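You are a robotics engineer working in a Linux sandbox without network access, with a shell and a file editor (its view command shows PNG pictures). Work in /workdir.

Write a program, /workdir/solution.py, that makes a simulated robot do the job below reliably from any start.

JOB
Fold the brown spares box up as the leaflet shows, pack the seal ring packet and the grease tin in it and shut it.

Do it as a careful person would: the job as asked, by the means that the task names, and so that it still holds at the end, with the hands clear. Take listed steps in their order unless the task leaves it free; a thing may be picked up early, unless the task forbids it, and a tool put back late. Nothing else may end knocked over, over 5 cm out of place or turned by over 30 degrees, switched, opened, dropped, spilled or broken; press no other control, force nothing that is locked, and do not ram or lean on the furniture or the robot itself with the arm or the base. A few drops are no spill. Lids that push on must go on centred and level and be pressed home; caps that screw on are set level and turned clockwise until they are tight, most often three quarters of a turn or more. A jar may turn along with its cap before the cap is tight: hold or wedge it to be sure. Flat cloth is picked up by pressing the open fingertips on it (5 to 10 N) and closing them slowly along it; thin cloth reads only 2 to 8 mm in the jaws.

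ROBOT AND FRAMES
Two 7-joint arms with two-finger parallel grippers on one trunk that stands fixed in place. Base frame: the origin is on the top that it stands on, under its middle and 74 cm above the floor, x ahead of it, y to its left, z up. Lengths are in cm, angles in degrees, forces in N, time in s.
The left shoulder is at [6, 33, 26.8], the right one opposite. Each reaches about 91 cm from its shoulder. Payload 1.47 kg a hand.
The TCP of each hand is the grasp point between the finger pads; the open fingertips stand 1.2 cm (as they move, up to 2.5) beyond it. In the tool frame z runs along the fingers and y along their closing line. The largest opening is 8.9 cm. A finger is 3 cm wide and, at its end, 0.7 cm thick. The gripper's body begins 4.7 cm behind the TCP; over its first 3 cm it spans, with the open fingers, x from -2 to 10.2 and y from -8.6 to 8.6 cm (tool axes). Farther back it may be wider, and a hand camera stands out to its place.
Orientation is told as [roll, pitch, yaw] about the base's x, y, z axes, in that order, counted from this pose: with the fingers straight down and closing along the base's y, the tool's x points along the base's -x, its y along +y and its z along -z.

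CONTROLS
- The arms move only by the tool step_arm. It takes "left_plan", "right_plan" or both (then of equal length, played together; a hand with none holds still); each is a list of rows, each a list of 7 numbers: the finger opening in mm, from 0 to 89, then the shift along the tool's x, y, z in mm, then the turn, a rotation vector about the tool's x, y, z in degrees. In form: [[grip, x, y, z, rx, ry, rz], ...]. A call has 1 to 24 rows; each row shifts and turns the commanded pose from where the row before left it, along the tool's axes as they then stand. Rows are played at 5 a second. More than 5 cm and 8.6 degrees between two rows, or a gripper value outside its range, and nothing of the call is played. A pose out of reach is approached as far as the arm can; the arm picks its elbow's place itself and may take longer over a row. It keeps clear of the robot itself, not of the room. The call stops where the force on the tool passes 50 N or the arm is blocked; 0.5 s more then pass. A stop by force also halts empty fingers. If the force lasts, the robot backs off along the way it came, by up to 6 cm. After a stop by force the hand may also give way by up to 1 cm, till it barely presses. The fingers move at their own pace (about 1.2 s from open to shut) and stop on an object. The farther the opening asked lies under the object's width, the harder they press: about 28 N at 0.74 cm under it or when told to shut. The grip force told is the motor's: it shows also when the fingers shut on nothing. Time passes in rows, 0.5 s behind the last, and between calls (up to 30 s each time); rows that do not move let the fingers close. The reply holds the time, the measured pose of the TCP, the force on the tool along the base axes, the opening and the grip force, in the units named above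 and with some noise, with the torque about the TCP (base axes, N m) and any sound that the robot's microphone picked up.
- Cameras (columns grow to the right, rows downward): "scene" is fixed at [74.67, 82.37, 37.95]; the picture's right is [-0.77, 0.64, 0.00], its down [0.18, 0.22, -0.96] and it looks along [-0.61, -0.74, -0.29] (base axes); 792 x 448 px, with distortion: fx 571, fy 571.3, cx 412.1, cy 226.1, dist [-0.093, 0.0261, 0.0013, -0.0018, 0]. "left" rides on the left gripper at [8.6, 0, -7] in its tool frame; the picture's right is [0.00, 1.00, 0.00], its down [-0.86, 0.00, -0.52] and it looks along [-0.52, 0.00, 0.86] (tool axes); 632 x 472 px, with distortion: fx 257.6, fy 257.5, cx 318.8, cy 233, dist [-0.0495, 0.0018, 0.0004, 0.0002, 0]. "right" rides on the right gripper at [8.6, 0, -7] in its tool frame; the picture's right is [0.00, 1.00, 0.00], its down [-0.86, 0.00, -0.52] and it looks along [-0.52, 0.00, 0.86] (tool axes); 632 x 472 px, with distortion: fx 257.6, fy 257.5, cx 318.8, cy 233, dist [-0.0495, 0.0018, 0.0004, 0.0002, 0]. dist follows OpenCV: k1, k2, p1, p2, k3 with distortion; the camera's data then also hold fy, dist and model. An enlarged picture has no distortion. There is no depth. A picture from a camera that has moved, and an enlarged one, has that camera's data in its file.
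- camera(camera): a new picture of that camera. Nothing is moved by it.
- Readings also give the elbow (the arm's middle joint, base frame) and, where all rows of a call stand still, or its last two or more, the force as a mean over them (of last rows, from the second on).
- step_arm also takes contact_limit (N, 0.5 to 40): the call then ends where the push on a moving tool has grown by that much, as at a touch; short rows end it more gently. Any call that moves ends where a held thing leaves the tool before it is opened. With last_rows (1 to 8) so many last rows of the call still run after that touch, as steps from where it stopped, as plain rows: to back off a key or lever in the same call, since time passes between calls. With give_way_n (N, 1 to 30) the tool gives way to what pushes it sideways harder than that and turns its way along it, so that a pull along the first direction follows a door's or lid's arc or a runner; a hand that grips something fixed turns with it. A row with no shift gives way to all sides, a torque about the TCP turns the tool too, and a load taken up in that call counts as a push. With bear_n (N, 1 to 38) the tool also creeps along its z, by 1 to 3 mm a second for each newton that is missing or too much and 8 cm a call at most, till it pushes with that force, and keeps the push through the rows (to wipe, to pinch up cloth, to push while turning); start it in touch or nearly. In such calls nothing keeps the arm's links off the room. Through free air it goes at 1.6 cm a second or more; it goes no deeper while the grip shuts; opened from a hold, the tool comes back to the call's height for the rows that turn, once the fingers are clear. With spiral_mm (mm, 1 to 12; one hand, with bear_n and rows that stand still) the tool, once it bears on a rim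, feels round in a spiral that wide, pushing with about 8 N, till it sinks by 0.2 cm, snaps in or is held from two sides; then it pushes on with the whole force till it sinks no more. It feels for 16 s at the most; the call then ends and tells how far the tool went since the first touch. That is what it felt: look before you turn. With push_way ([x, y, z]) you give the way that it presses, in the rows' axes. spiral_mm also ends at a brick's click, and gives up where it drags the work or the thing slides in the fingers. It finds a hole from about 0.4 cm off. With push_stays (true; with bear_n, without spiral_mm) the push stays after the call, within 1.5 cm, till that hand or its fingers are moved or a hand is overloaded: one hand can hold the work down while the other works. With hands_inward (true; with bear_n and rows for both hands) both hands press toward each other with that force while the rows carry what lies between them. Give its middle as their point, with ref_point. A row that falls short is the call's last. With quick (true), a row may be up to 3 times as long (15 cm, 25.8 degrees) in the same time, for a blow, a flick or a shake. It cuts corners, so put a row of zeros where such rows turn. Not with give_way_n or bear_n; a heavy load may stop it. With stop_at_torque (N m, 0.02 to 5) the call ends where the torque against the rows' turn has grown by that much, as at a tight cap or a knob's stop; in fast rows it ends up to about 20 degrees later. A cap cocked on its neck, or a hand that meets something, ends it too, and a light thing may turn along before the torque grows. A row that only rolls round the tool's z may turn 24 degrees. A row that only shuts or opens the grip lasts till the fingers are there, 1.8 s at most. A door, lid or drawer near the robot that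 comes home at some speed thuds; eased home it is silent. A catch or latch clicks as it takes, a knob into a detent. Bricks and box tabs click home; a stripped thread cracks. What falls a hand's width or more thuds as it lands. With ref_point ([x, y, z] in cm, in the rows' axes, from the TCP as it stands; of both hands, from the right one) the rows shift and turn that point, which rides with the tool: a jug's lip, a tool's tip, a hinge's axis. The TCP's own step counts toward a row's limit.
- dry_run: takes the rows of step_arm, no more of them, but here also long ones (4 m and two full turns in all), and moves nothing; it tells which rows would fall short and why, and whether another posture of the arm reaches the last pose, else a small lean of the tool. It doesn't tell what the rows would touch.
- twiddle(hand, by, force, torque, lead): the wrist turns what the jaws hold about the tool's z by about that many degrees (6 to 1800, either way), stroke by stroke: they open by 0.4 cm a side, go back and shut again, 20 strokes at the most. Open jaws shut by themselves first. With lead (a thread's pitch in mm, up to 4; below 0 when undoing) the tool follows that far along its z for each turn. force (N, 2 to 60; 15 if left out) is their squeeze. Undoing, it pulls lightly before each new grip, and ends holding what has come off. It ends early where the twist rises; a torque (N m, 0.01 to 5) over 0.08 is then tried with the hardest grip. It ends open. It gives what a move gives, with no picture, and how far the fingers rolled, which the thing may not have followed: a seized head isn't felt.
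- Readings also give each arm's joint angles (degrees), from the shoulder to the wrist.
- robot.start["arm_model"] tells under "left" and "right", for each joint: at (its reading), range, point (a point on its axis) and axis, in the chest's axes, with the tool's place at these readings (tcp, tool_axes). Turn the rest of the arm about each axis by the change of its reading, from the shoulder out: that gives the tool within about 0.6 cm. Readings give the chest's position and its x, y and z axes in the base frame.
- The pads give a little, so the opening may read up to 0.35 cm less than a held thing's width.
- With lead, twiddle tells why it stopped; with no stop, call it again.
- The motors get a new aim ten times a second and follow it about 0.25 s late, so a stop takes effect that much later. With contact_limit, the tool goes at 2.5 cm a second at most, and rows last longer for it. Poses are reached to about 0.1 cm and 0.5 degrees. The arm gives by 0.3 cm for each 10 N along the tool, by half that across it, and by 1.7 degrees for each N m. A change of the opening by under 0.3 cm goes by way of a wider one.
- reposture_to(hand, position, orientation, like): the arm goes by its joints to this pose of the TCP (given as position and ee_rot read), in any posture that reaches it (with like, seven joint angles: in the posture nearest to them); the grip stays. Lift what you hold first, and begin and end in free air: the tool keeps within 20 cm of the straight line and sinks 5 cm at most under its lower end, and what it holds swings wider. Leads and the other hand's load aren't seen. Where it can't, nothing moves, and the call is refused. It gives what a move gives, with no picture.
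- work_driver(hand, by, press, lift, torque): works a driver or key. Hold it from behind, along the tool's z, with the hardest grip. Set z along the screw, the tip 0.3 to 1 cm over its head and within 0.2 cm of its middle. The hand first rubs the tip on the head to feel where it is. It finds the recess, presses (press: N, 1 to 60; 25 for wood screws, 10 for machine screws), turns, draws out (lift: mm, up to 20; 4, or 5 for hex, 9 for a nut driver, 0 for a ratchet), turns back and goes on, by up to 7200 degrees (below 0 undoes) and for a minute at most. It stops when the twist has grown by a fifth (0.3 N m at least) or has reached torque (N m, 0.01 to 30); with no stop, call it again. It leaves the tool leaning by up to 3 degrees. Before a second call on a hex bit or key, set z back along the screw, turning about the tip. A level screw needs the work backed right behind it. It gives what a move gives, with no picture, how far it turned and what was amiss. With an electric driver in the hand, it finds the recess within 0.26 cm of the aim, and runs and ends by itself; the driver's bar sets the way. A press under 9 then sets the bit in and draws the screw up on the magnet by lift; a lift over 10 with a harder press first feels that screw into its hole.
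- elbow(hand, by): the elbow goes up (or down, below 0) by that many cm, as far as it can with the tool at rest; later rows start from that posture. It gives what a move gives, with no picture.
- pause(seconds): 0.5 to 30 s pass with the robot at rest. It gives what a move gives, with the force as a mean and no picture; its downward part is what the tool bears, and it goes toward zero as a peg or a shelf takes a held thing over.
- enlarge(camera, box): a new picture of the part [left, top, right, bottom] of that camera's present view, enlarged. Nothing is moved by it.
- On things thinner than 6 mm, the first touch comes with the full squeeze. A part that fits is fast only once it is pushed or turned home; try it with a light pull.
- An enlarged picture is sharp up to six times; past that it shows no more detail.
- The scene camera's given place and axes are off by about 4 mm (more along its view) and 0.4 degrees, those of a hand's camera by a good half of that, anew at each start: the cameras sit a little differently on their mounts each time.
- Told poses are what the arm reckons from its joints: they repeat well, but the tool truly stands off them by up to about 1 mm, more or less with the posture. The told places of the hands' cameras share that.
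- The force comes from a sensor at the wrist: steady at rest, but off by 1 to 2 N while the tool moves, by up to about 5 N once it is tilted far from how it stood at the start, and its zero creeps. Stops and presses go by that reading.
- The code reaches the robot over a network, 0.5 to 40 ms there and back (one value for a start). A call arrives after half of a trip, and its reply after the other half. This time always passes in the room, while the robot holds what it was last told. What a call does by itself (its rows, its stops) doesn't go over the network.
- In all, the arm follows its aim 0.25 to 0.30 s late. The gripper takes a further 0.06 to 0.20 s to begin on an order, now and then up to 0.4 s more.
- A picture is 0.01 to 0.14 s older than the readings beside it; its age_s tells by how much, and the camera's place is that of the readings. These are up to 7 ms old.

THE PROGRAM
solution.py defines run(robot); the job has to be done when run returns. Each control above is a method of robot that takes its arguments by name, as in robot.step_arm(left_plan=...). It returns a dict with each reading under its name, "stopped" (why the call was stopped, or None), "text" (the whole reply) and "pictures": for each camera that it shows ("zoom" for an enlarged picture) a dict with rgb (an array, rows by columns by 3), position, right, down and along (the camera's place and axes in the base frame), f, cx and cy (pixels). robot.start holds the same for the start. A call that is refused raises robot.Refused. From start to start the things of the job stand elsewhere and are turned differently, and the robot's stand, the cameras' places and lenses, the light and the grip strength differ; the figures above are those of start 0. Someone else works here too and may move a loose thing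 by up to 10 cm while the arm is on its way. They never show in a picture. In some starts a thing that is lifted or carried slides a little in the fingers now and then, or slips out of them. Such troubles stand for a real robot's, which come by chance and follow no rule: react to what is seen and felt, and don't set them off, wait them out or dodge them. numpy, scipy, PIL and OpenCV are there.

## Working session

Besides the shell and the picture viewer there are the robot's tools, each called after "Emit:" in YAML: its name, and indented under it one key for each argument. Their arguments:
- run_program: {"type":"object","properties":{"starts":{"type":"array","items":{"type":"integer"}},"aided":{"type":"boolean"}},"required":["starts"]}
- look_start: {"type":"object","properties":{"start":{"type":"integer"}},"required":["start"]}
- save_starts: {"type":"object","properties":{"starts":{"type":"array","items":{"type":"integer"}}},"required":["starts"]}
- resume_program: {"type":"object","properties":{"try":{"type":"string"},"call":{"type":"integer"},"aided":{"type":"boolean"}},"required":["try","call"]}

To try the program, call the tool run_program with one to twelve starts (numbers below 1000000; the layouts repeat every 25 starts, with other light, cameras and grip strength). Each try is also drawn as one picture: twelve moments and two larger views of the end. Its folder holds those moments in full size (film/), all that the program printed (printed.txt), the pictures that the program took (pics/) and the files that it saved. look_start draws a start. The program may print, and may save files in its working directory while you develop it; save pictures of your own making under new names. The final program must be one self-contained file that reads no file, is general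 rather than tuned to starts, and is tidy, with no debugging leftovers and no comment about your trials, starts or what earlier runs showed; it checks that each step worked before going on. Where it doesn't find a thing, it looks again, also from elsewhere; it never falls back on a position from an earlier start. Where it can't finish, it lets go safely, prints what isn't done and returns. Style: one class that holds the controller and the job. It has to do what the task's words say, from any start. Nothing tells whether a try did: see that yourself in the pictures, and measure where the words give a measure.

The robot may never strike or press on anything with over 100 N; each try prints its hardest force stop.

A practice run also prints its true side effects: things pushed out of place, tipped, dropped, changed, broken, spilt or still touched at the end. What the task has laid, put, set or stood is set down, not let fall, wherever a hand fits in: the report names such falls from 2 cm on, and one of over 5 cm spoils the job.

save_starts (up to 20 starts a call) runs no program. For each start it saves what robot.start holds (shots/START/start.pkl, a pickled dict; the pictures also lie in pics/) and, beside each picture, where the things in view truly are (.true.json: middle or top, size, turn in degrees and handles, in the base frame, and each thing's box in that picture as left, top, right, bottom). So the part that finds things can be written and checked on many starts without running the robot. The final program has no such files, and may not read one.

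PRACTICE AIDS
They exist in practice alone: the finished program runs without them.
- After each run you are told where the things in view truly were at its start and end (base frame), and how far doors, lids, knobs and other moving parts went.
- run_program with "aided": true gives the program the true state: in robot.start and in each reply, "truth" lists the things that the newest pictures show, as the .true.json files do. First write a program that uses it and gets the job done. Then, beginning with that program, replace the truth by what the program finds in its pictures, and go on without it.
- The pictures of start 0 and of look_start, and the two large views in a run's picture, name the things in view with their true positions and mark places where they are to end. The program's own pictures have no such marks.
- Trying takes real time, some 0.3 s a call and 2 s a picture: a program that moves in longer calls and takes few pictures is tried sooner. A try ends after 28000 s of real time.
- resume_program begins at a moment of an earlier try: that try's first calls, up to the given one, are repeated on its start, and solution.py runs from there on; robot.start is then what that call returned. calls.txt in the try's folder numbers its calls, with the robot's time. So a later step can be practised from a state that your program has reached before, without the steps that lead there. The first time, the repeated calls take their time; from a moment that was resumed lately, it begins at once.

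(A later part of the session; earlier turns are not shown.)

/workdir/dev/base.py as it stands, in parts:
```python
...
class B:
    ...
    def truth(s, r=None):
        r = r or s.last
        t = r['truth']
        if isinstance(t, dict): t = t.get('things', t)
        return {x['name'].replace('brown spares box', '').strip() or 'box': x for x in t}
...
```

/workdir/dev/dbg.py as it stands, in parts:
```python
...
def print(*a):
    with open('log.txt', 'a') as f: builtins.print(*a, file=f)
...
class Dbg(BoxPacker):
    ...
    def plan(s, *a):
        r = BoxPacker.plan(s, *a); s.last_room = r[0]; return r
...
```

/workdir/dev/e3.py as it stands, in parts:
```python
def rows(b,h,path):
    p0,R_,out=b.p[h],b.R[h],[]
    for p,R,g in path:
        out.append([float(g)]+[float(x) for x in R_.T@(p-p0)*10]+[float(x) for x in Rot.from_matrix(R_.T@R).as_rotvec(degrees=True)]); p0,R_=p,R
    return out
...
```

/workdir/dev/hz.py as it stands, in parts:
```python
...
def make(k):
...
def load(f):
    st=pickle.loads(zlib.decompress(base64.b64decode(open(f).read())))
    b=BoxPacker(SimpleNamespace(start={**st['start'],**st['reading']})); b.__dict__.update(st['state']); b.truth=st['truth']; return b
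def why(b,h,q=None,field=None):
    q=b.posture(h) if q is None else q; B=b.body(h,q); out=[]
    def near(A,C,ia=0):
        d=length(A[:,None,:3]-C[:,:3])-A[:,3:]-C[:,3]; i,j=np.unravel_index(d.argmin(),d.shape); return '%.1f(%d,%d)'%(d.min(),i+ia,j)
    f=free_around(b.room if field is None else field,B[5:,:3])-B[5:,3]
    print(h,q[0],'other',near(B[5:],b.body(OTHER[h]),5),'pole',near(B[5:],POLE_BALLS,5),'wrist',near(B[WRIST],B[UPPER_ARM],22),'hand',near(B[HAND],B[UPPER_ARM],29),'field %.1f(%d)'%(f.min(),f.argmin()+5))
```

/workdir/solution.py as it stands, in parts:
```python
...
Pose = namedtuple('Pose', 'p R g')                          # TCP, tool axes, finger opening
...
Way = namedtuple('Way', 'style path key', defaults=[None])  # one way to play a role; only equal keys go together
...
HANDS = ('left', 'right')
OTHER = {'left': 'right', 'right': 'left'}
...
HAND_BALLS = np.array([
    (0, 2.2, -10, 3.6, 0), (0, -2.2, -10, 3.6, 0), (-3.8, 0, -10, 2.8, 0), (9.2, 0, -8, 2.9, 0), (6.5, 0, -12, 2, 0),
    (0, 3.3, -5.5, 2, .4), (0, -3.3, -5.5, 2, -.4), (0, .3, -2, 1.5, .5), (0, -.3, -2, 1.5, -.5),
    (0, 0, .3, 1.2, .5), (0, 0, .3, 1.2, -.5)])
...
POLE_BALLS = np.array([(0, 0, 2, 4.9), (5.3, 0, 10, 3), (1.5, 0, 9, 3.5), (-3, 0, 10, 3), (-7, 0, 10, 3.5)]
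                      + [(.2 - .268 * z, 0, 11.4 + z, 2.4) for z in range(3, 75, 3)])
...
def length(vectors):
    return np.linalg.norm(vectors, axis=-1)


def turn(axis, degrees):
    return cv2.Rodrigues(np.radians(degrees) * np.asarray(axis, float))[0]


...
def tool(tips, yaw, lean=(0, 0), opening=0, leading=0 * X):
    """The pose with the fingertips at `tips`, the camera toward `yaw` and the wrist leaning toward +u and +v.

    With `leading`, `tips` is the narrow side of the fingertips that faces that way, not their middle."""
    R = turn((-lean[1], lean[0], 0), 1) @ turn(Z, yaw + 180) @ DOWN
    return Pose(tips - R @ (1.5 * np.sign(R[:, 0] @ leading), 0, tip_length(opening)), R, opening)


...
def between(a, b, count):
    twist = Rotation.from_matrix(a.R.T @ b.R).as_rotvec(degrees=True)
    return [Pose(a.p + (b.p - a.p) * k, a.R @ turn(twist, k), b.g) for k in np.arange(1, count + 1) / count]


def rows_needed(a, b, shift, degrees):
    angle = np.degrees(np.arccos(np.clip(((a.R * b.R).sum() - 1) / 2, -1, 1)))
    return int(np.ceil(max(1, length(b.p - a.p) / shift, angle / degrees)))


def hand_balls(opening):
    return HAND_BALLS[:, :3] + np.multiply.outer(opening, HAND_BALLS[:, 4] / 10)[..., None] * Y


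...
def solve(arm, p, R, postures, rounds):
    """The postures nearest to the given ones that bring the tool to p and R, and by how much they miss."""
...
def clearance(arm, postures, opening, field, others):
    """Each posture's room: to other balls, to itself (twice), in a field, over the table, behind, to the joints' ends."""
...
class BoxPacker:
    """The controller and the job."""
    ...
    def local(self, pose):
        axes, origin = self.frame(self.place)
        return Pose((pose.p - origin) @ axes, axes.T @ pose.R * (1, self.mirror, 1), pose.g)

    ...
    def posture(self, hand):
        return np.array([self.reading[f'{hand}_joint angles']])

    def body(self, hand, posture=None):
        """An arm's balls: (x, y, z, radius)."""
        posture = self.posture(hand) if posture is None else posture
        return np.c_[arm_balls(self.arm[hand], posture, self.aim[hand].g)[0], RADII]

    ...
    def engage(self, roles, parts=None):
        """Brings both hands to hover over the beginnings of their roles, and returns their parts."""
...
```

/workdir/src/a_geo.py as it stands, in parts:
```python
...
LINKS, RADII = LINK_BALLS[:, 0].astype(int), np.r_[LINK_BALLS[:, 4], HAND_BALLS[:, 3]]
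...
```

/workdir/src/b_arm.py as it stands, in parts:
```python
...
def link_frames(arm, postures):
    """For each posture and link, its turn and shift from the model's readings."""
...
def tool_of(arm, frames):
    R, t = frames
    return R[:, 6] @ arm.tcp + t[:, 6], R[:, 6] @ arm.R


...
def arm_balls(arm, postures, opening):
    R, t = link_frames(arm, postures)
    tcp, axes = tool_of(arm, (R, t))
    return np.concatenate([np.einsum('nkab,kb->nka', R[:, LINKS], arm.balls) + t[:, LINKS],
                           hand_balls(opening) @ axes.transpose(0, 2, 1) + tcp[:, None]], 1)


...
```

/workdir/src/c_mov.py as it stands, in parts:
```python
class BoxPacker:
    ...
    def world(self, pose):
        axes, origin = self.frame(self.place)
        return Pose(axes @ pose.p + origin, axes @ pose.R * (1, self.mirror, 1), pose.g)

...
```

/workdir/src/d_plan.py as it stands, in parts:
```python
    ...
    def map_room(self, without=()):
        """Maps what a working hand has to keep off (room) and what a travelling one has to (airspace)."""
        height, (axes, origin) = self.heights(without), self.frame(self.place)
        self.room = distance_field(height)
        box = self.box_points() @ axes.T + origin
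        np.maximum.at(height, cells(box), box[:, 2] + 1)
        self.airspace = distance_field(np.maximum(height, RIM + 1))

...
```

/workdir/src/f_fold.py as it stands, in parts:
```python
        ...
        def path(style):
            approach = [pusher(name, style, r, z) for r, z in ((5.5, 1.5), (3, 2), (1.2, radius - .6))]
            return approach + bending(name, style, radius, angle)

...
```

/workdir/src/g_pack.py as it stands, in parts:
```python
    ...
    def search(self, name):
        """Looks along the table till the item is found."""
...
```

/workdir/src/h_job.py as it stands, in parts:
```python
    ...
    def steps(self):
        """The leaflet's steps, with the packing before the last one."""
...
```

```bash
cd /workdir && bash dev/l 052_start10 v | sed -n '/FOLD THE BACK WALL UP/,/PACK THE SEAL/p' | cut -c1-130 | awk 'NR<8 || NR%1==0' | head -150
```

```text
FOLD THE BACK WALL UP
  room 1.3 -> [23. -3. 0.] 2.8 0s
MOVE THE BOX
  room 2.8 [(r), (l)]
     . 287 r[0. 0. 0.3] g30.0 [0. 0.1 0.3] 
     . 288 r[-0.1 -0. 0.8] g2.8 [0.2 0.1 0.3] 
     . 289 r[0.3 0. 0.3] g2.8 [0.3 -10.5 0.9] 
     . 290 r[0.1 -0.1 0.2] g24.8 [0.1 0.1 0.] 
     . 291 l[0. 0.1 -0.1] r[0.2 0.2 0.4] g88.4 g24.8 [0.1 0.1 0.] 
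  #296 t514 [23.1 -3. -0.5] err [0. -0.1 -0.5] 
  room 2.8 [(r, (12, -90)), (l)]
     . 305 l[-0.8 -0.1 1.4] [-0. 0.1 0.5] 
     . 306 l[-1.6 0.9 11.2] [-0. 0.1 0.5] 
     . 307 l[-1.7 1.4 15.6] [-0. 0.1 0.5] 
     . 308 l[-2. 1. 15.6] r[0.2 -0.2 0.4] [-0. 0.1 0.5] 
     . 309 l[-2. 1.4 15.5] r[0.3 -7.4 1.7] [-0. 0.1 0.5] 
     . 310 l[-1.8 1.9 15.7] r[-0.3 -7.8 1.6] BW=7 [-0. 0.1 0.5] tilt7
     . 311 l[-1.9 1.8 15.6] r[-1. -3.3 0.5] [-0. 0.1 0.5] tilt7
     . 312 l[-1.8 1.9 15.6] r[-0.6 -6.3 1.2] [-0. 0.1 0.5] tilt7
     . 313 l[-1.9 1.9 15.8] r[-1.1 -3.1 0.4] [-0. 0.1 0.5] tilt7
     . 314 l[-1.8 1.9 15.7] r[-0.6 -6.4 1.2] [-0. 0.1 0.5] tilt7
     . 315 l[-2. 1.8 15.7] r[-1.1 -2.8 0.2] [-0. 0.1 0.5] tilt7
     . 316 l[-2. 1.8 15.6] r[-0.7 -6.5 1.3] [-0. 0.1 0.5] tilt7
     . 317 l[-2.1 2.1 15.5] r[-0.2 -7.3 2.] BW=15 [-0. 0.1 0.5] tilt15
     . 318 l[-2.1 1.8 15.4] r[-0.5 -3.2 0.3] [-0. 0.1 0.5] tilt15
     . 319 l[-2.1 1.9 15.5] r[-0.1 -5.6 1.2] [-0. 0.1 0.5] tilt15
     . 320 l[-1.9 1.8 15.3] r[-0.7 -5.7 2.2] BW=22 [-0. 0.1 0.5] tilt22
     . 321 l[-1.8 2. 15.4] r[-1.1 -3.2 0.9] [-0. 0.1 0.5] tilt22
     . 322 l[-1.8 1.9 15.6] r[-1. -6.9 3.3] [-0. 0.1 0.5] tilt22
     . 323 l[-2. 1.9 15.7] r[-1.4 -3.3 1.1] [-0. 0.1 0.5] tilt22
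     . 324 l[-1.8 1.9 15.7] r[-1.2 -3.4 1.] [-0. 0.1 0.5] tilt22
     . 325 l[-2.1 1.9 15.4] r[-1. -6.7 3.] [-0. 0.1 0.5] tilt22
     . 326 l[-1.7 1.9 15.7] r[-1.2 -3.3 1.1] [-0. 0.1 0.5] tilt22
     . 327 l[-2. 1.7 15.6] r[0. -3.4 1.3] BW=30 [-0. 0.1 0.5] tilt30
     . 328 l[-1.9 1.9 15.6] r[0.2 -4.6 2.5] [-0. 0.1 0.5] tilt30
     . 329 l[-1.8 1.9 15.5] r[-1.1 -4.5 3.4] BW=37 [-0. 0.1 0.5] tilt37
     . 330 l[-2. 1.8 15.6] r[-0.3 -3.9 3.7] BW=45 [-0. 0.1 0.5] tilt45
     . 331 l[-1.9 1.9 15.5] r[-1. -2.8 3.3] BW=52 [-0. 0.1 0.5] tilt52
     . 332 l[-1.9 1.8 15.8] r[0. -2.4 4.] BW=60 [-0. 0.1 0.5] tilt60
     . 333 l[-1.9 1.9 15.7] r[-0.8 -2. 3.9] BW=67 [-0. 0.1 0.5] tilt67
     . 334 l[-1.9 1.8 15.6] r[0. -1.8 4.9] BW=75 [-0. 0.1 0.5] tilt75
     . 335 l[-1.8 1.9 15.3] r[0.2 -1.2 4.5] BW=82 [-0. 0.1 0.5] tilt82
     . 336 l[-2.1 1.6 15.7] r[-0.5 -0.6 4.1] BW=90 fBE=90 [-0. 0.1 0.5] tilt90
     . 338 l[-1.6 1.7 15.6] r[-0.1 -0.2 0.4] BW=30 fBE=87 [-0. 0.1 0.5] tilt30
     . 339 l[-0.3 0.2 0.3] r[-0.2 -0.2 0.2] [-0. 0.1 0.5] tilt20
  #348 t588 [23.1 -2.9 -0.5] err [0. -0.1 -0.5] TIPtilt20 BW=21/30 L=11/-2 nG=16/0
START THE CREASES OF THE WINGS
  room 2.8 [(l, (23.5, 0, -15)), (r, (23.5, 0, -15))]
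     . 356 l[-0. 0.1 0.2] [-0. 0.1 0.5] tilt20
     . 357 l[0.1 -0.3 0.1] [-0. 0.1 0.5] tilt20
     . 358 l[0. -0.4 0.1] [-0. 0.1 0.5] tilt20
     . 359 l[0.5 -0.1 -0.3] [-0. 0.1 0.5] tilt20
     . 360 r[-0.3 -0.8 2.6] [-0. 0.1 0.5] tilt20
     . 361 l[20.5 2.8 0.3] r[-6.2 -2.1 5.8] [-0. -0.1 -0.6] tilt20
     . 362 l[19.8 0.3 0.2] r[-18.5 -0.4 4.4] fG=3 [-0.7 -0.1 -1.2] tilt20
     . 363 l[24.6 0.1 0.2] r[-20.2 -1.4 6.4] fG=6 [-0.7 -0.2 -1.2] tilt20
     . 364 l[6.6 0.2 0.5] r[-4.8 -0.6 3.3] BW=26 nG=87 [-1.9 -0.2 -0.7] tilt28
     . 365 l[0.2 -0.1 0.] r[0.3 -0.4 0.] BW=29 fG=1 nG=42 [-1. -0.5 -0.6] 
     . 366 l[-0.1 0.4 0.4] r[0.3 -0.6 0.4] [-1. -0.5 -0.6] 
  #371 t625 [25.1 -5.9 -16.9] err [3. -2.4 -15.7] fG=18/1 nG=38/42
RAISE THE WINGS
  room 2.7 [(l, (26, 0, 15)), (r, (26, 180, -15))]
     . 378 l[3.6 0.6 -0.8] r[-4.1 -0.6 1.6] nG=78 [-0.6 -0.4 -0.1] tilt6
     . 379 l[13.7 0.1 0.1] r[-14.9 0.5 2.4] BW=27 L=10 fG=5 nG=103 [-0.2 -0. -0.7] tilt13
     . 380 l[3.8 1.6 1.3] r[-2.9 -1.1 1.8] BW=23 L=-1 fG=95 nG=120 [0.5 -0.7 3.] tilt10
     . 381 l[-0.3 -0.2 -0.2] r[-0.2 0.1 0.] fG=44 nG=81 [-0.7 -0.2 0.6] 
     . 382 l[-0.1 -0.1 -0.5] r[-0.1 0.1 0.2] [-0.7 -0.2 0.6] 
  #389 t667 [24.4 -6.1 -16.8] err [0. -0.1 -0.5] BW=24/23 L=-4/-3 FL=16/-0 fG=48/44 nG=80/81
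FOLD THE FAR WING UPRIGHT
  room 2.8 [(l, (28.5, 0, 15)), (r)]
     . 396 r[-0.3 -0.3 1.4] L=-0 [-0. 0.1 0.5] tilt22
     . 397 r[-2. -2.7 7.6] [-0. 0.1 0.5] tilt23
     . 398 r[-0.7 -4. 11.2] [-0. 0.1 0.5] tilt23
     . 399 r[-2.2 -4.5 13.2] [-0. 0.1 0.5] tilt23
     . 400 r[-1.8 -3.8 14.5] [-0. 0.1 0.5] tilt23
     . 401 r[-1.3 -3.3 15.3] [-0. 0.1 0.5] tilt23
     . 402 l[1.2 0.3 4.9] r[-1.4 -2.5 14.9] fG=157 [0.1 0.1 1.] tilt23
     . 404 l[0. -0.1 0.4] r[-1.5 -2.5 14.9] fG=93 [0.1 0.1 1.] tilt23
     . 406 l[-0.1 0.1 0.2] r[0.2 0.1 0.] BW=26 [0. -0.1 1.] 
  #411 t703 [24.4 -6.1 -16.4] err [-0. 0.1 -0.7] fG=94/93
FOLD THE FLAP
  room 1.9 [(l, [(5, 0, 0)]), (r)]
     . 420 r[0.1 -0.3 0.1] g30.0 [0. 0. 0.7] tilt20
     . 421 r[0.2 -0.6 -0.1] g2.8 fG=90 [-0. 0.2 0.1] tilt20
     . 422 l[-0.1 0.3 0.3] r[-0.2 -0.2 -0.7] g2.8 L=-4 fG=84 [-0.1 0.2 -0.6] tilt18
     . 423 l[0. 1.8 -0.1] [-0.1 0.1 -0.6] tilt18
     . 424 l[-0.8 6.2 0.2] r[0.4 -5.6 -0.1] [0. -0.1 -0.] tilt18
     . 425 l[-0.7 2.9 0.1] r[0.5 -2.7 0.3] g3.2 L=-2 FL=87 fG=90 [0.1 0.1 0.1] tilt19
     . 426 l[-0.3 3.9 2.1] r[0.5 -4.3 -1.2] FL=142 [-0.1 -0.3 0.1] tilt21
     . 428 l[-0.1 -0. 0.1] FL=83 [-0.1 0.2 -0.4] tilt19
     . 430 r[-0.1 -0.1 -0.1] g24.8 [-0.1 0.2 -0.4] tilt19
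     . 431 l[-0.7 0.4 0.] r[0.1 -0.1 0.] g24.8 BW=26 [-0.2 0.1 -0.4] 
  #441 t764 [24.2 -6. -17.] err [0. 0. -0.2] BW=30/26 FL=78/82 fG=93/90
PACK THE SEAL RING PACKET
```

```bash
cd /workdir && cat dev/hz.py; grep -h "refused\|SHORT" runs/05*/log.txt runs/04[89]*/log.txt | cut -c1-150; bash dev/l 052_start10 | sed -n '/PACK THE SEAL/,/PACK THE GREASE/p' | cut -c1-160
```

```text
import glob,json,pickle,sys,time,os
os.environ['OMP_NUM_THREADS']=os.environ['OPENBLAS_NUM_THREADS']='1'
exec(''.join(open(f).read() for f in sorted(glob.glob('/workdir/src/*.py'))))
np.set_printoptions(precision=1,suppress=True,linewidth=190)
def make(k):
    T={x['name']:x for f in glob.glob('/workdir/shots/%d/pics/*.true.json'%k) for x in json.load(open(f))['things']}
    b=BoxPacker(SimpleNamespace(start=pickle.load(open('/workdir/shots/%d/start.pkl'%k,'rb'))))
    P=lambda n:np.r_[T[n]['centre'][:2],T[n]['yaw']] if n in T else np.r_[25,-30*b.mirror,0.]
    b.place=P('brown spares box'); b.mirror=np.sign(cos(b.place[2])); b.place[2]=(b.place[2]+90)%360-90
    b.items={n:P(n) for n in ITEMS}
    if 'leaflet' in T: l=P('leaflet'); b.leaflet=np.r_[placed(np.array([[0,-10.]]),l)[0],l[2]]; far=55
    else: b.leaflet=np.r_[b.place[0]-27,b.place[1],90]; far=max(27,b.place[0]+7,*(p[0]+3 for p in b.items.values()))
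    b.table=(GRID[...,0]<far); b.unknown=(GRID[...,1]*b.mirror>46)&((GRID[...,0]>28)&(far>50)|(GRID[...,0]<-5)&(GRID[...,1]>55))
    return b
AFTER={0:dict.fromkeys(SIDES,20),1:dict.fromkeys(SIDES,48),3:dict.fromkeys(SIDES,77),7:dict.fromkeys(EARS,88),8:dict.fromkeys(SIDES+FRONT,90),10:{'back wall':36},12:dict.fromkeys(WINGS,48),14:dict.fromkeys(WINGS,92),15:{'flap':77}}
def advance(b,i):
    b.angle.update(AFTER.get(i,{})); b.locked=i>=9; b.tipped=10<=i<16
    if i==17:
        n='seal ring packet'; s=b.free_spots(n)[2]; A,o=b.frame(b.place); b.items[n]=np.r_[A[:2,:2]@s[:2]+o[:2],b.place[2]+90]; b.packed.add(n)
if __name__=='__main__':
  for k in map(int,sys.argv[1:]):
    b=make(k); out=[]; t=time.time()
    for i,s in enumerate(b.steps()):
        b.map_room(s.item); out.append(b.plan(next(s.action()))[0]); advance(b,i)
    print('%2d'%k,' '.join('%4.1f'%x if x>-5 else '  --' for x in out),b.place,'%.0fs'%(time.time()-t),flush=True)
import zlib,base64
def load(f):
    st=pickle.loads(zlib.decompress(base64.b64decode(open(f).read())))
    b=BoxPacker(SimpleNamespace(start={**st['start'],**st['reading']})); b.__dict__.update(st['state']); b.truth=st['truth']; return b
def why(b,h,q=None,field=None):
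    q=b.posture(h) if q is None else q; B=b.body(h,q); out=[]
    def near(A,C,ia=0):
        d=length(A[:,None,:3]-C[:,:3])-A[:,3:]-C[:,3]; i,j=np.unravel_index(d.argmin(),d.shape); return '%.1f(%d,%d)'%(d.min(),i+ia,j)
    f=free_around(b.room if field is None else field,B[5:,:3])-B[5:,3]
    print(h,q[0],'other',near(B[5:],b.body(OTHER[h]),5),'pole',near(B[5:],POLE_BALLS,5),'wrist',near(B[WRIST],B[UPPER_ARM],22),'hand',near(B[HAND],B[UPPER_ARM],29),'field %.1f(%d)'%(f.min(),f.argmin()+5))
   refused reposture_to right it found no way there; nothing moved
   refused reposture_to right it found no way there; nothing moved
   refused reposture_to right it found no way there; nothing moved
   refused reposture_to right it found no way there; nothing moved
   refused 272 left [118. -54. -11. 118. -46. 167.  85.] it found no way there; nothing moved
   SHORT 466 ["ow 2: the arm would meet the robot's body; short by 0.7 cm and 0.0 degrees)"]
   SHORT 484 ["ow 2: the arm would meet the robot's body; short by 0.7 cm and 0.0 degrees)"]
   refused 518 right [  45.   17.  -27.  148. -158.  -60.   -1.] it found no way there; nothing moved
   refused 518 right [  37.   16.  -18.  148. -160.  -59.    2.] it found no way there; nothing moved
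   refused 522 right [  37.   16.  -18.  148. -160.  -59.    2.] it found no way there; nothing moved
   SHORT 525 ["ow 3: the arm would meet the robot's body; short by 1.9 cm and 2.0 degrees)"]
   refused 537 right [  65.   21.  -44.  148. -155.  -63.   -9.] it found no way there; nothing moved
   refused 539 right [  74.   25.  -55.  148. -151.  -65.  -15.] it found no way there; nothing moved
   refused 543 right [  78.   28.  -60.  149. -149.  -67.  -18.] it found no way there; nothing moved
   refused 556 right [  27.   15.   -8.  148. -162.  -59.    5.] it found no way there; nothing moved
   refused 556 right [  25.   15.   -6.  148. -162.  -58.    6.] it found no way there; nothing moved
   refused 561 right [  25.   15.   -6.  148. -162.  -58.    6.] it found no way there; nothing moved
   refused 563 right [  25.   15.   -5.  148. -162.  -58.    6.] it found no way there; nothing moved
   refused 567 right [  52.   18.  -35.  149. -156.  -61.   -4.] it found no way there; nothing moved
   refused 569 right [-114.  -22.  130.  150. -152.  -63.  -11.] it found no way there; nothing moved
   refused 580 right [-106.  -25.  124.  149. -150.  -65.  -15.] it found no way there; nothing moved
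   refused 645 right [ 89.   3. -40. 156.  22. -66. -64.] it found no way there; nothing moved
PACK THE SEAL RING PACKET
  room 2.8 [(l), (r)]
   STOP 450 step_arm stopped in row 1 (left hand): the held thing left the tool; the commanded pose i
Trying to pack the seal ring packet: stopped in row 1 (left hand): the held thing left the tool; the commanded pose is now the measured one.
  #459 t792 [24.3 -6. -16.9] err [0.1 0. -0.1] FL=98/82
PACK THE SEAL RING PACKET
  room 2.6 [(l), (r)]
   SHORT 466 ["ow 2: the arm would meet the robots body; short by 0.7 cm and 0.0 degrees)"]
Trying to pack the seal ring packet: an arm fell short.
  #474 t813 [24.2 -6. -17.1] err [0. 0. -0.3] 
PACK THE SEAL RING PACKET
  room 2.5 [(l), (r)]
   SHORT 484 ["ow 2: the arm would meet the robots body; short by 0.7 cm and 0.0 degrees)"]
Trying to pack the seal ring packet: an arm fell short.
  #493 t840 [24.3 -6.1 -17.1] err [0.1 -0. -0.3] 
PACK THE SEAL RING PACKET
  room 2.1 [(l), (r)]
  #514 t872 [24.3 -6.1 -16.9] err [0.1 -0.1 -0.1] 
PACK THE GREASE TIN
```

```bash
cd /workdir && bash dev/l 052_start10 v | sed -n '/PACK THE SEAL/,/#459/p' | head -12 | cut -c1-140; cat > /tmp/t.py <<'E'
__name__='x'; exec(open('/workdir/dev/hz.py').read())
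b=load('/workdir/runs/052_start10/s514.st'); b.map_room(['grease tin'])
for q in ([45,17,-27,148,-158,-60,-1],[78,28,-60,149,-149,-67,-18],[-114,-22,130,150,-152,-63,-11],[89,3,-40,156,22,-66,-64]):
    q=np.array([q],float); why(b,'right',q); p,R=tool_of(b.arm['right'],link_frames(b.arm['right'],q)); print('   ',p,R[0,:,0],R[0,:,2])
for s in (459,474):
    b=load('/workdir/runs/052_start10/s%d.st'%s); n='seal ring packet'; b.map_room([n])
    st=[x for x in b.steps() if x.item==n][0]; room,parts=b.plan(next(st.action())); print(room,b.items)
    for p in parts: why(b,p.hand,p.posture); print(b.world(p.path[0]))
E
python3 /tmp/t.py; cat dev/cal.py | cut -c1-220
```

```text
PACK THE SEAL RING PACKET
  room 2.8 [(l), (r)]
     . 449 l[-2.7 -1.5 5.1] g77.6 [-0. -0. 0.2] 
   STOP 450 step_arm stopped in row 1 (left hand): the held thing left the tool; the commanded pose i
     . 450 l[-0.2 1. 3.] g17.2 [-0. -0. 0.2] 
Trying to pack the seal ring packet: stopped in row 1 (left hand): the held thing left the tool; the commanded pose is now the measured one.
     . 451 l[-0.1 -1. 1.9] g40.0 [-0. -0. 0.2] 
     . 452 l[-0.6 -0.5 -2.4] r[0.2 0.2 0.] g38.8 g88.8 [-0. -0. 0.2] 
  #459 t792 [24.3 -6. -16.9] err [0.1 0. -0.1] FL=98/82
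PACK THE SEAL RING PACKET
  room 2.6 [(l), (r)]
   SHORT 466 ["ow 2: the arm would meet the robots body; short by 0.7 cm and 0.0 degrees)"]
right [  45.   17.  -27.  148. -158.  -60.   -1.] other 24.0(22,34) pole 15.1(34,1) wrist 8.9(28,4) hand 2.3(39,1) field 8.0(39)
    [[ 12.5 -23.1   9.8]] [-0.7  0.   0.7] [-0.7  0.  -0.7]
right [  78.   28.  -60.  149. -149.  -67.  -18.] other 20.3(19,34) pole 14.3(34,1) wrist 9.1(28,4) hand 2.2(32,4) field 8.0(39)
    [[ 12.  -23.1  10. ]] [-0.7 -0.   0.7] [-0.7 -0.1 -0.7]
right [-114.  -22.  130.  150. -152.  -63.  -11.] other 23.7(19,34) pole 14.9(34,1) wrist 6.8(28,6) hand 1.7(39,1) field 7.9(39)
    [[ 11.9 -23.3   9.8]] [-0.7  0.   0.7] [-0.7  0.  -0.7]
right [ 89.   3. -40. 156.  22. -66. -64.] other 7.2(32,32) pole 19.2(24,1) wrist 12.9(22,4) hand 30.7(31,4) field 8.3(6)
    [[45.6 -1.8 33.1]] [-0.4  0.8  0.5] [ 0.9  0.5 -0.1]
2.559845995561159 {'seal ring packet': array([ 23.5, -33.1, 116.5]), 'grease tin': array([ 11.5, -23. ,  -4.5])}
left [ 68.7  34.2   6.5 102.9 -32.8  15.7  39.2] other -4.0(21,30) pole 15.6(19,13) wrist 29.6(22,11) hand 48.2(31,11) field 9.9(32)
Pose(p=array([ 23.3, -32.6,   3. ]), R=array([[ 0.4, -0.9,  0.2],
       [-0.8, -0.4, -0.4],
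       [ 0.5, -0. , -0.9]]), g=76)
right [ 148.1   58.  -161.8  139.9   15.5   96.5  -20.2] other 29.9(35,34) pole 10.7(13,16) wrist 18.9(28,4) hand 14.1(38,4) field 4.1(7)
Pose(p=array([ 27. , -32. ,  33.2]), R=array([[ 1., -0.,  0.],
       [-0., -1.,  0.],
       [ 0.,  0., -1.]]), g=89)
2.460034525487159 {'seal ring packet': array([ 23.4, -33. , 116.5]), 'grease tin': array([ 11.5, -23.1,   0.5])}
left [ 90.3  34.7 -15.4 104.8   2.8  12.4  13.8] other -5.8(20,30) pole 9.6(19,14) wrist 27.5(22,11) hand 48.2(31,11) field 7.9(6)
Pose(p=array([ 23.2, -32.6,   3. ]), R=array([[ 0.4, -0.9,  0.2],
       [-0.8, -0.4, -0.4],
       [ 0.5,  0. , -0.9]]), g=76)
right [ 148.1   58.  -161.8  139.9   15.5   96.5  -20.2] other 29.9(35,34) pole 10.7(13,16) wrist 18.9(28,4) hand 14.1(38,4) field 4.1(7)
Pose(p=array([ 27. , -32. ,  33.2]), R=array([[ 1., -0.,  0.],
       [-0., -1.,  0.],
       [ 0.,  0., -1.]]), g=89)
import sys,glob; sys.path.insert(0,'.')
from solution import *
import builtins; print=builtins.print
D=pickle.load(open(sorted(glob.glob('runs/*/cal.pkl'))[-1],'rb')); A={h:Arm(START,h) for h in HANDS}
print(len(D),sum(d[4] for d in D))
def near(a,ra,b,rb):
    d=np.linalg.norm(a[:,:,None]-b[...,None,:,:],axis=-1)-ra[:,None]-rb; k=np.unravel_index(d.argmin(),d.shape); return d.min(),k
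rows=[]
for h,q0,q,qo,ok,q1,st in D:
    a=A[h]; o=A[OTHER[h]]; k=np.linspace(0,1,11)[:,None]; c=a.balls(q0*(1-k)+q*k,0)
    r=[near(c[:,5:],a.rad[5:],POLE_BALLS[:,:3],POLE_BALLS[:,3]),near(c[:,22:],a.rad[22:]+2*(np.arange(22,40)<29),c[:,:12],a.rad[:12]),near(c[:,5:],a.rad[5:],o.balls(qo[None],0)[0],o.rad)]
    j=int(np.argmin([x[0] for x in r])); rows.append((j,r[j][0],'%.1f:%d-%d@%d%s'%(r[j][0],r[j][1][1]+(5,22,5)[j],r[j][1][2],r[j][1][0],'!' if st else ''),ok,abs(q1-q).max()>15))
for j in range(3):
    R=sorted(x for x in rows if x[0]==j)
    print(j,'REF',' '.join(x[2] for x in R if not x[3])); print('  OFF',' '.join(x[2] for x in R if x[3] and x[4])); print('  OK',' '.join(x[2] for x in R if x[3] and not x[4] and x[1]<4 and '@0' not in x[2]))
```

```bash
cd /workdir && cp -r src /tmp/src_052 && cat > dev/cal2.py <<'E'

import pickle, time
def run(robot):
    b=BoxPacker(robot); b.unknown[:]=False; b.place=np.array([60.,0,0]); b.leaflet=np.array([-4.,7,90]); b.map_room(); rng=np.random.default_rng(int(robot.start['left_position'][0]*100)); D=[]
    for rnd in range(10):
        roles=[[Way(None,[b.local(tool(np.array([rng.uniform(16,34),s*rng.uniform(0,30),rng.uniform(12,30)]),rng.uniform(0,360),rng.uniform(-25,35,2)*(1,.5),g))]) for _ in range(3)] for s,g in ((1,rng.choice([0,76])),(-1,rng.choice([0,76])))]
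        try: b.engage(roles)
        except RuntimeError: continue
        for h in HANDS:
            arm=b.arm[h]; oth=np.r_[POLE_BALLS,b.body(OTHER[h])]; n=0; g=b.aim[h].g
            for _ in range(400):
                kind=rng.integers(4); T=[b.body(h)[:5],POLE_BALLS[:10],b.body(OTHER[h])[:29],b.body(OTHER[h])[19:]][kind]; t=T[rng.integers(len(T))]
                R=turn(rng.normal(size=3)*(.6,.6,1),35)@b.aim[h].R
                if R[2,2]>-.5: continue
                k=rng.integers(11); d=rng.normal(size=3)+(b.aim[h].p-t[:3])/length(b.aim[h].p-t[:3])*1.5; d/=length(d)
                p=t[:3]+d*(t[3]+HAND_BALLS[k,3]+9)-R@hand_balls(g)[k]; P=Pose(p,R,g); path=between(b.aim[h],P,rows_needed(b.aim[h],P,4,12)); q=b.posture(h); ok=p[2]>4 and p[2]-d[2]*11>2
                for x in path:
                    if not ok: break
                    q,m=solve(arm,x.p[None],x.R[None],q,4); c=clearance(arm,q,g,b.room,oth)[0]; ok=m[0]<1e-3 and c[:3].min()>3.5 and c[6]>1
                if not ok: continue
                Q=[]; rows=[np.r_[g,10*(p-b.aim[h].p)@b.aim[h].R,Rotation.from_matrix(b.aim[h].R.T@R).as_rotvec(degrees=True)].tolist()]
                for i in range(23):
                    q,m=solve(arm,(p-d*.5*i)[None],R[None],q,4); Q.append(q[0])
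                    if i: rows.append(np.r_[g,-5*d@R,0,0,0].tolist())
                try: txt=robot.dry_run(**{h+'_plan':rows})
                except robot.Refused as e: print(e); continue
                D.append((h,g,np.array(Q),b.body(OTHER[h]),txt['text'])); n+=1
                if len(D)<3: print({k:v for k,v in txt.items() if k!='pictures'})
                if n>=22: break
        pickle.dump(D,open('cal2.pkl','wb'))
E
cat src/*.py dev/cal2.py > solution.py
```

```text
(no output)
```

Emit:
run_program:
  starts: [10,0]

```text
start 10: the program ran to its end; ended at 124 s after 434 calls; force stops 0; side effects: none; picture: runs/053_start10/film.png
truly, at the start (base frame, cm): brown spares box middle [23.7, 7.5, 0.2], turned 1.0 degrees; seal ring packet middle [24.5, -26.1, 0.9], turned 120.0 degrees; brown spares box inside top [23.7, 7.7, 0.3], turned 1.0 degrees; grease tin middle [11.6, -23.1, 0.9], turned -118.0 degrees; brown spares box right side middle [35.6, 7.7, 0.2], turned to 0.0 degrees (shut 90.0, open 0.0); brown spares box right front ear middle [35.7, -4.6, 0.2], turned to -0.0 degrees (shut 90.0, open 0.0); brown spares box right back ear middle [35.4, 19.9, 0.2], turned to 0.0 degrees (shut 90.0, open 0.0); brown spares box front wall middle [23.9, -4.8, 0.2], turned to -0.0 degrees (shut 90.0, open 0.0); brown spares box back wall middle [23.6, 19.9, 0.2], turned to -0.0 degrees (shut 90.0, open 0.0); brown spares box wall top middle [23.9, -7.8, 0.2], turned to -0.0 degrees (shut 90.0, open 0.0); brown spares box inner wall middle [24.0, -10.7, 0.2], turned to -0.0 degrees (shut 90.0, open 0.0); brown spares box right lid wing middle [34.2, 32.1, 0.2], turned to 0.0 degrees (shut 90.0, open 0.0); brown spares box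 lid middle [23.5, 31.7, 0.2], turned to 0.0 degrees (shut 90.0, open 0.0); brown spares box left side middle [11.9, 7.4, 0.2], turned to 0.0 degrees (shut 90.0, open 0.0); brown spares box left front ear middle [12.1, -4.9, 0.2], turned to -0.0 degrees (shut 90.0, open 0.0); brown spares box left back ear middle [11.8, 19.6, 0.2], turned to 0.0 degrees (shut 90.0, open 0.0)
truly, at the end (base frame, cm): brown spares box middle [23.7, 7.5, 0.2], turned 1.0 degrees; seal ring packet middle [24.5, -26.1, 0.9], turned 120.0 degrees; brown spares box inside top [23.7, 7.7, 0.3], turned 1.0 degrees; grease tin middle [11.6, -23.1, 0.9], turned -118.0 degrees; brown spares box back wall middle [23.6, 19.9, 0.2], turned to -0.0 degrees (shut 90.0, open 0.0); brown spares box right back ear middle [35.4, 19.9, 0.2], turned to 0.0 degrees (shut 90.0, open 0.0); brown spares box right side middle [35.6, 7.7, 0.2], turned to 0.0 degrees (shut 90.0, open 0.0); brown spares box inner wall middle [24.0, -10.7, 0.2], turned to -0.0 degrees (shut 90.0, open 0.0); brown spares box left back ear middle [11.8, 19.6, 0.2], turned to 0.0 degrees (shut 90.0, open 0.0); brown spares box wall top middle [23.9, -7.8, 0.2], turned to -0.0 degrees (shut 90.0, open 0.0); brown spares box left side middle [11.9, 7.4, 0.2], turned to 0.0 degrees (shut 90.0, open 0.0); brown spares box front wall middle [23.9, -4.8, 0.2], turned to -0.0 degrees (shut 90.0, open 0.0); brown spares box lid middle [23.5, 31.7, 0.2], turned to 0.0 degrees (shut 90.0, open 0.0); brown spares box right front ear middle [35.7, -4.6, 0.2], turned to -0.0 degrees (shut 90.0, open 0.0); brown spares box right lid wing middle [34.2, 32.1, 0.2], turned to 0.0 degrees (shut 90.0, open 0.0); brown spares box left lid wing middle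 [12.7, 31.9, 0.2], turned to 0.0 degrees (shut 90.0, open 0.0)
truly, parts that move: brown spares box right side turns from 90 (shut) to 0 (open) degrees: 0 at the start, 0 to 0 on the way, 0 at the end; brown spares box right front ear turns from 90 (shut) to 0 (open) degrees: -0 at the start, -0 to -0 on the way, -0 at the end; brown spares box right back ear turns from 90 (shut) to 0 (open) degrees: 0 at the start, 0 to 0 on the way, 0 at the end; brown spares box front wall turns from 90 (shut) to 0 (open) degrees: -0 at the start, -0 to -0 on the way, -0 at the end; brown spares box back wall turns from 90 (shut) to 0 (open) degrees: -0 at the start, -0 to -0 on the way, -0 at the end; brown spares box wall top turns from 90 (shut) to 0 (open) degrees: -0 at the start, -0 to -0 on the way, -0 at the end; brown spares box inner wall turns from 90 (shut) to 0 (open) degrees: -0 at the start, -0 to -0 on the way, -0 at the end; brown spares box right lid wing turns from 90 (shut) to 0 (open) degrees: 0 at the start, 0 to 0 on the way, 0 at the end
{'stopped': None, 'text': 'every row is in reach', 'every row is in reach': ''}
{'stopped': None, 'text': "left hand would fall short: row 9, 10, 11, 12, 13, 14, 15, 16, 17, 18, 19, 20, 21, 22, 23 (row 9: the arm would meet the robot's body; short by 0.3 cm and 0.0 degrees; no clear posture reaches the last pose from here)", 'left hand would fall short': "row 9, 10, 11, 12, 13, 14, 15, 16, 17, 18, 19, 20, 21, 22, 23 (row 9: the arm would meet the robot's body; short by 0.3 cm and 0.0 degrees; no clear posture reaches the last pose from here)"}

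start 0: the program ran to its end; ended at 134 s after 458 calls; force stops 0; side effects: none; picture: runs/053_start0/film.png
truly, at the start (base frame, cm): brown spares box middle [18.3, 13.9, 0.2], turned 12.0 degrees; seal ring packet middle [23.2, -24.3, 0.9], turned -33.0 degrees; brown spares box inside top [18.3, 14.1, 0.3], turned 12.0 degrees; grease tin middle [13.3, -19.0, 0.9], turned -20.0 degrees; brown spares box right side middle [29.9, 16.4, 0.2], turned to 0.0 degrees (shut 90.0, open 0.0); brown spares box right front ear middle [32.4, 4.4, 0.2], turned to -0.0 degrees (shut 90.0, open 0.0); brown spares box right back ear middle [27.3, 28.4, 0.2], turned to 0.0 degrees (shut 90.0, open 0.0); brown spares box front wall middle [20.9, 1.8, 0.2], turned to -0.0 degrees (shut 90.0, open 0.0); brown spares box wall top middle [21.5, -1.1, 0.2], turned to -0.0 degrees (shut 90.0, open 0.0); brown spares box inner wall middle [22.2, -3.9, 0.2], turned to -0.0 degrees (shut 90.0, open 0.0); brown spares box back wall middle [15.7, 25.9, 0.2], turned to -0.0 degrees (shut 90.0, open 0.0); brown spares box right lid wing middle [23.7, 40.1, 0.2], turned to 0.0 degrees (shut 90.0, open 0.0); brown spares box left side middle [6.8, 11.4, 0.2], turned to 0.0 degrees (shut 90.0, open 0.0)
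truly, at the end (base frame, cm): brown spares box middle [18.3, 13.9, 0.2], turned 12.0 degrees; seal ring packet middle [23.2, -24.3, 0.9], turned -33.0 degrees; brown spares box inside top [18.3, 14.1, 0.3], turned 12.0 degrees; grease tin middle [13.3, -19.0, 0.9], turned -20.0 degrees; brown spares box inner wall middle [22.2, -3.9, 0.2], turned to -0.0 degrees (shut 90.0, open 0.0); brown spares box wall top middle [21.5, -1.1, 0.2], turned to -0.0 degrees (shut 90.0, open 0.0); brown spares box right front ear middle [32.4, 4.4, 0.2], turned to -0.0 degrees (shut 90.0, open 0.0); brown spares box front wall middle [20.9, 1.8, 0.2], turned to -0.0 degrees (shut 90.0, open 0.0); brown spares box right back ear middle [27.3, 28.4, 0.2], turned to 0.0 degrees (shut 90.0, open 0.0); brown spares box right side middle [29.9, 16.4, 0.2], turned to 0.0 degrees (shut 90.0, open 0.0); brown spares box back wall middle [15.7, 25.9, 0.2], turned to -0.0 degrees (shut 90.0, open 0.0); brown spares box right lid wing middle [23.7, 40.1, 0.2], turned to 0.0 degrees (shut 90.0, open 0.0); brown spares box left front ear middle [9.4, -0.6, 0.2], turned to -0.0 degrees (shut 90.0, open 0.0); brown spares box lid middle [13.2, 37.5, 0.2], turned to 0.0 degrees (shut 90.0, open 0.0); brown spares box left side middle [6.8, 11.4, 0.2], turned to 0.0 degrees (shut 90.0, open 0.0); brown spares box left back ear middle [4.2, 23.4, 0.2], turned to 0.0 degrees (shut 90.0, open 0.0)
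truly, parts that move: brown spares box right side turns from 90 (shut) to 0 (open) degrees: 0 at the start, 0 to 0 on the way, 0 at the end; brown spares box right front ear turns from 90 (shut) to 0 (open) degrees: -0 at the start, -0 to -0 on the way, -0 at the end; brown spares box right back ear turns from 90 (shut) to 0 (open) degrees: 0 at the start, 0 to 0 on the way, 0 at the end; brown spares box front wall turns from 90 (shut) to 0 (open) degrees: -0 at the start, -0 to -0 on the way, -0 at the end; brown spares box wall top turns from 90 (shut) to 0 (open) degrees: -0 at the start, -0 to -0 on the way, -0 at the end; brown spares box inner wall turns from 90 (shut) to 0 (open) degrees: -0 at the start, -0 to -0 on the way, -0 at the end; brown spares box back wall turns from 90 (shut) to 0 (open) degrees: -0 at the start, -0 to -0 on the way, -0 at the end; brown spares box right lid wing turns from 90 (shut) to 0 (open) degrees: 0 at the start, 0 to 0 on the way, 0 at the end
{'stopped': None, 'text': 'left hand would fall short: row 18, 19, 20, 21, 22, 23 (row 18: the arm would meet the other arm; short by 0.4 cm and 0.0 degrees; no clear posture reaches the last pose from here; it does with the tool turned by [-27.0, 4.0, 13.0] degrees about the base axes)', 'left hand would fall short': 'row 18, 19, 20, 21, 22, 23 (row 18: the arm would meet the other arm; short by 0.4 cm and 0.0 degrees; no clear posture reaches the last pose from here; it does with the tool turned by [-27.0, 4.0, 13.0] degrees about the base axes)'}
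{'stopped': None, 'text': 'every row is in reach', 'every row is in reach': ''}
```

```bash
cd /workdir && cat > /tmp/t.py <<'E'
__name__='x'; exec(open('/workdir/dev/hz.py').read())
from collections import defaultdict
G=defaultdict(list); rows=[]
for k in (10,0):
    b=make(k)
    for h,g,Q,oth,txt in pickle.load(open('/workdir/runs/053_start%d/cal2.pkl'%k,'rb')):
        m=re.search(r'\(row (\d+): ([^;]*); short by ([\d.]+) cm',txt)
        if not m: G['none'].append(0); continue
        r,w,sh=int(m[1]),m[2],float(m[3])
        if r==1: G['row1 '+w].append(sh); continue
        i=r-1-sh/.5; i0=int(np.clip(np.floor(i),0,21)); q=Q[i0]+(Q[i0+1]-Q[i0])*(i-i0); B=np.c_[arm_balls(b.arm[h],q[None],g)[0],RADII]
        def near(A,C,ia):
            d=length(A[:,None,:3]-C[:,:3])-A[:,3:]-C[:,3]; i,j=np.unravel_index(d.argmin(),d.shape); return d.min(),i+ia,j
        c={'other':near(B[5:],oth,5),'pole':near(B[5:],POLE_BALLS,5),'self':near(B[22:],B[:12],22)}; n=min(c,key=c.get)
        G[w+'/'+n].append(c[n]); rows.append((w,h,g,q,oth,B,n,c[n]))
pickle.dump(rows,open('/tmp/cal_rows.pkl','wb'))
for k,v in G.items():
    print(k,len(v))
    if '/' in k:
        P=defaultdict(list)
        for d,i,j in v: P[(int(i if i<29 else {29:29,30:29,34:34,35:34,36:36,37:36,38:38,39:38}.get(i,i)),int(j))].append(d)
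        print('   ',' '.join('%d-%d:%s'%(*p,'/'.join('%.1f'%x for x in ([min(d),np.median(d),max(d)] if len(d)>2 else d))) for p,d in sorted(P.items())))
E
python3 /tmp/t.py
```

```text
none 154
the arm would meet the robot's body/self 320
    29-4:0.3/1.1/2.1 31-4:-1.3/-0.3/3.4 31-6:0.9 32-2:0.4/1.1/2.2 32-3:0.6/1.1/4.4 32-4:-2.0/-0.2/2.7 34-1:2.4/2.6/2.7 34-2:1.6/2.3/3.9 34-3:1.0/1.7/2.0 34-4:-0.8/0.1/3.2 34-6:-2.0/1.1/2.7 36-4:-0.3/0.0/1.7 38-0:2.9/4.1/4.6 38-1:2.2/3.2/4.0 38-2:1.9/3.1/3.8 38-3:2.3/2.9 38-4:-0.8/0.5/2.7 38-5:-1.0 38-6:-3.1
the arm would meet the other arm/other 157
    25-12:0.5 25-32:-2.1 26-19:-2.5 26-25:-2.9 26-26:-1.8/-1.7/-1.1 26-27:-1.4/-1.2 26-30:-3.2/-0.4 26-32:-1.7 27-32:-1.1/-0.9 27-35:-0.3 28-6:1.1 28-26:0.2/-1.3 28-29:0.3 28-31:-2.9 28-35:-3.0 29-20:-1.2 29-25:-1.1/-1.1 29-26:-1.7/-1.1/-0.6 29-27:-0.9 29-30:-3.4 29-34:-1.6 29-35:-2.0/-4.4 29-38:-2.5 31-19:-0.3 31-22:-0.6 31-25:-1.8 31-26:-1.4/-1.0/0.2 31-27:-0.9 31-28:-0.4/-1.5 32-4:-0.3/0.0/0.4 32-12:3.3 32-19:-1.6 32-20:-1.8/-1.7 32-23:-1.2/-1.3 32-24:-0.8/-1.4 32-25:-2.2/-1.4/-0.2 32-26:-1.6/-1.2/0.0 32-27:-1.8/-1.6/-1.0 32-28:-2.8 33-30:-1.9 33-38:-1.4 34-4:-0.1/1.8 34-13:1.1 34-20:-0.5/-1.3 34-23:0.4 34-24:0.1/-0.6 34-25:-2.1/-1.5/-1.0 34-26:-1.5/-0.5/0.2 34-27:-0.1/-0.0/0.1 34-28:-2.3/-0.8/0.1 34-29:-4.2/-3.3 34-30:-2.7 34-31:-1.7/-3.4 36-20:-0.6 36-22:-0.1 36-23:0.0/-0.3 36-25:0.2 36-26:-0.7 36-32:-2.5 38-4:1.1/1.2 38-6:-0.8/0.9 38-7:1.3 38-12:2.4 38-19:-0.3 38-24:0.1 38-25:-1.0 38-26:-0.2/0.0/0.7 38-27:0.1/1.0/1.6 38-28:-2.6/-0.2/0.5 38-29:-2.7 38-30:0.2 38-31:-2.2/-1.6/-0.5 38-34:-0.8 38-35:-2.0
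the arm would meet the robot's body/pole 187
    23-11:-1.9 25-7:-2.3 25-13:-2.0/-1.9 25-14:-2.0 26-8:-1.9 26-12:-1.8/-1.0 26-13:-1.9/-1.4/-1.0 26-14:-1.2 29-1:0.2/-2.1 29-6:-1.1 29-7:-0.9/-1.1 29-8:-1.5 29-9:-1.4/-0.9/-0.8 29-10:-0.2/-1.2 29-11:-0.7 31-1:-2.9/0.3 31-8:-1.2/-1.0 31-9:-1.4/-1.0/-0.6 31-11:-1.4/-1.0/-0.9 31-12:-1.5/-0.7/-0.6 31-13:-1.1 32-5:-2.2/-2.5 32-6:-2.2 32-7:-1.9 32-8:-1.6 32-9:-1.8/-1.1 32-10:-0.2/-0.2 32-11:-0.2/-0.8 32-12:-1.8 33-11:-1.6 34-1:-4.2/-3.3/-0.7 34-5:-0.9/-1.6 34-6:-1.6/-0.8/-0.5 34-7:-1.3/-0.6/0.1 34-8:-1.2/-0.6/-0.2 34-9:-0.9/-0.7/0.4 34-10:-1.3/-0.6/0.5 34-11:-0.6/-1.9 34-12:-0.3/-0.4 36-1:-3.8/-1.3/-0.5 36-6:-0.6 36-7:-0.4 38-0:1.4 38-1:-3.2/-2.1/-0.4 38-5:-0.3/0.1/0.1 38-6:-0.6/-0.2/0.5 38-7:-0.6/-0.3/0.2 38-8:-1.4/-0.1/0.2 38-9:-0.4/0.6/0.7
the arm would meet the other arm/pole 1
    20-17:-0.1
the arm is stretched/other 7
    27-20:2.9 31-20:3.4 31-26:-0.3/1.7 32-32:6.9 34-26:3.6 34-32:4.9
joint 1 at its end (1 is at the shoulder)/other 2
    31-34:0.9 36-35:0.5
the arm would meet the robot's body/other 3
    26-32:2.2 34-2:1.6 38-1:2.8
```

```bash
cd /workdir && sed -n 441,452p runs/052_start10/calls.txt | tr '\n' ';'; ls runs/052_start10/pics | grep -v json | sed -n 36,60p | tr '\n' ' '; cat > /tmp/t.py <<'E'
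__name__='x'; exec(open('/workdir/dev/hz.py').read())
for s in (441,459):
    b=load('/workdir/runs/052_start10/s%d.st'%s); print(b.items, b.truth['seal ring packet'])
E
python3 /tmp/t.py; cat dev/vis.py | head -30
```

```text
441 763.7 s camera;442 766.0 s step_arm;443 768.1 s reposture_to;444 771.7 s reposture_to;445 773.8 s reposture_to;446 773.8 s camera;447 773.9 s camera;448 778.0 s step_arm;449 779.1 s step_arm;450 780.8 s step_arm;451 782.6 s step_arm;452 784.1 s step_arm;494_left.png 495_right.png 500_left.png 501_right.png 513_left.png 514_right.png 519_left.png 520_right.png 528_left.png 529_right.png 537_left.png 538_right.png 548_left.png 549_right.png 554_left.png 555_right.png 569_left.png 570_right.png 583_left.png 584_right.png 592_left.png 593_right.png 607_left.png 608_right.png 615_left.png {'seal ring packet': array([ 24.5, -26.2, 121.5]), 'grease tin': array([ 11.5, -23. ,  -1.5])} {'name': 'seal ring packet', 'centre': [24.5, -26.1, 0.9], 'size': [8.5, 5.2, 1.8], 'yaw': 120.0, 'tilt': 0, 'foot_top_z': [0.0, 1.8]}
{'seal ring packet': array([ 23.5, -33.1, 116.5]), 'grease tin': array([ 11.5, -23. ,  -4.5])} {'name': 'seal ring packet', 'centre': [23.4, -33.0, 0.9], 'size': [8.5, 5.2, 1.8], 'yaw': 117.0, 'tilt': 0, 'foot_top_z': [0.0, 1.8]}
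import cv2,numpy as np,json,glob,sys
def load(f):
    c=json.load(open(f[:-4]+'.json')); c={k:(np.array(v) if isinstance(v,list) else v) for k,v in c.items()}; c['rgb']=cv2.imread(f)[:,:,::-1].copy(); return c
def proj(c,P):
    d=np.asarray(P,float)-c['position']; z=d@c['along']; x=d@c['right']/z; y=d@c['down']/z
    if c.get('dist') is not None:
        k1,k2,p1,p2,k3=c['dist']; r2=x*x+y*y; k=1+k1*r2+k2*r2*r2
        x,y=x*k+2*p1*x*y+p2*(r2+2*x*x), y*k+p1*(r2+2*y*y)+2*p2*x*y
        z=np.where(r2>4,-1,z)
    return np.stack([x*c['f']+c['cx'],y*c.get('fy',c['f'])+c['cy']],-1),z
def ortho(c,x0,x1,y0,y1,s,z=0.3):
    X,Y=np.meshgrid(np.arange(x0,x1,1/s),np.arange(y0,y1,1/s),indexing='ij')
    uv,d=proj(c,np.stack([X,Y,X*0+z],-1)); uv[d<=0]=-10
    return cv2.remap(c['rgb'],uv[...,0].astype('f'),uv[...,1].astype('f'),cv2.INTER_CUBIC)
def mont(files,out,cols=3,w=632):
    ims=[]
    for f in files:
        a=cv2.imread(f) if isinstance(f,str) else f
        h=int(w*472/632); k=min(w/a.shape[1],h/a.shape[0]); a=cv2.resize(a,None,fx=k,fy=k,interpolation=cv2.INTER_AREA)
        if isinstance(f,str): cv2.putText(a,f.split('/')[-1][:-4],(3,14),0,0.5,(0,255,255),1)
        ims.append(a)
    H=max(a.shape[0] for a in ims); W=max(a.shape[1] for a in ims)
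    ims=[cv2.copyMakeBorder(a,0,H-a.shape[0],0,W-a.shape[1],0) for a in ims]
    while len(ims)%cols: ims.append(ims[0]*0)
    cv2.imwrite(out,np.vstack([np.hstack(ims[i:i+cols]) for i in range(0,len(ims),cols)]))
if __name__=='__main__':
    mont(sys.argv[3:],'/tmp/a.png',int(sys.argv[1]),int(sys.argv[2]))
```

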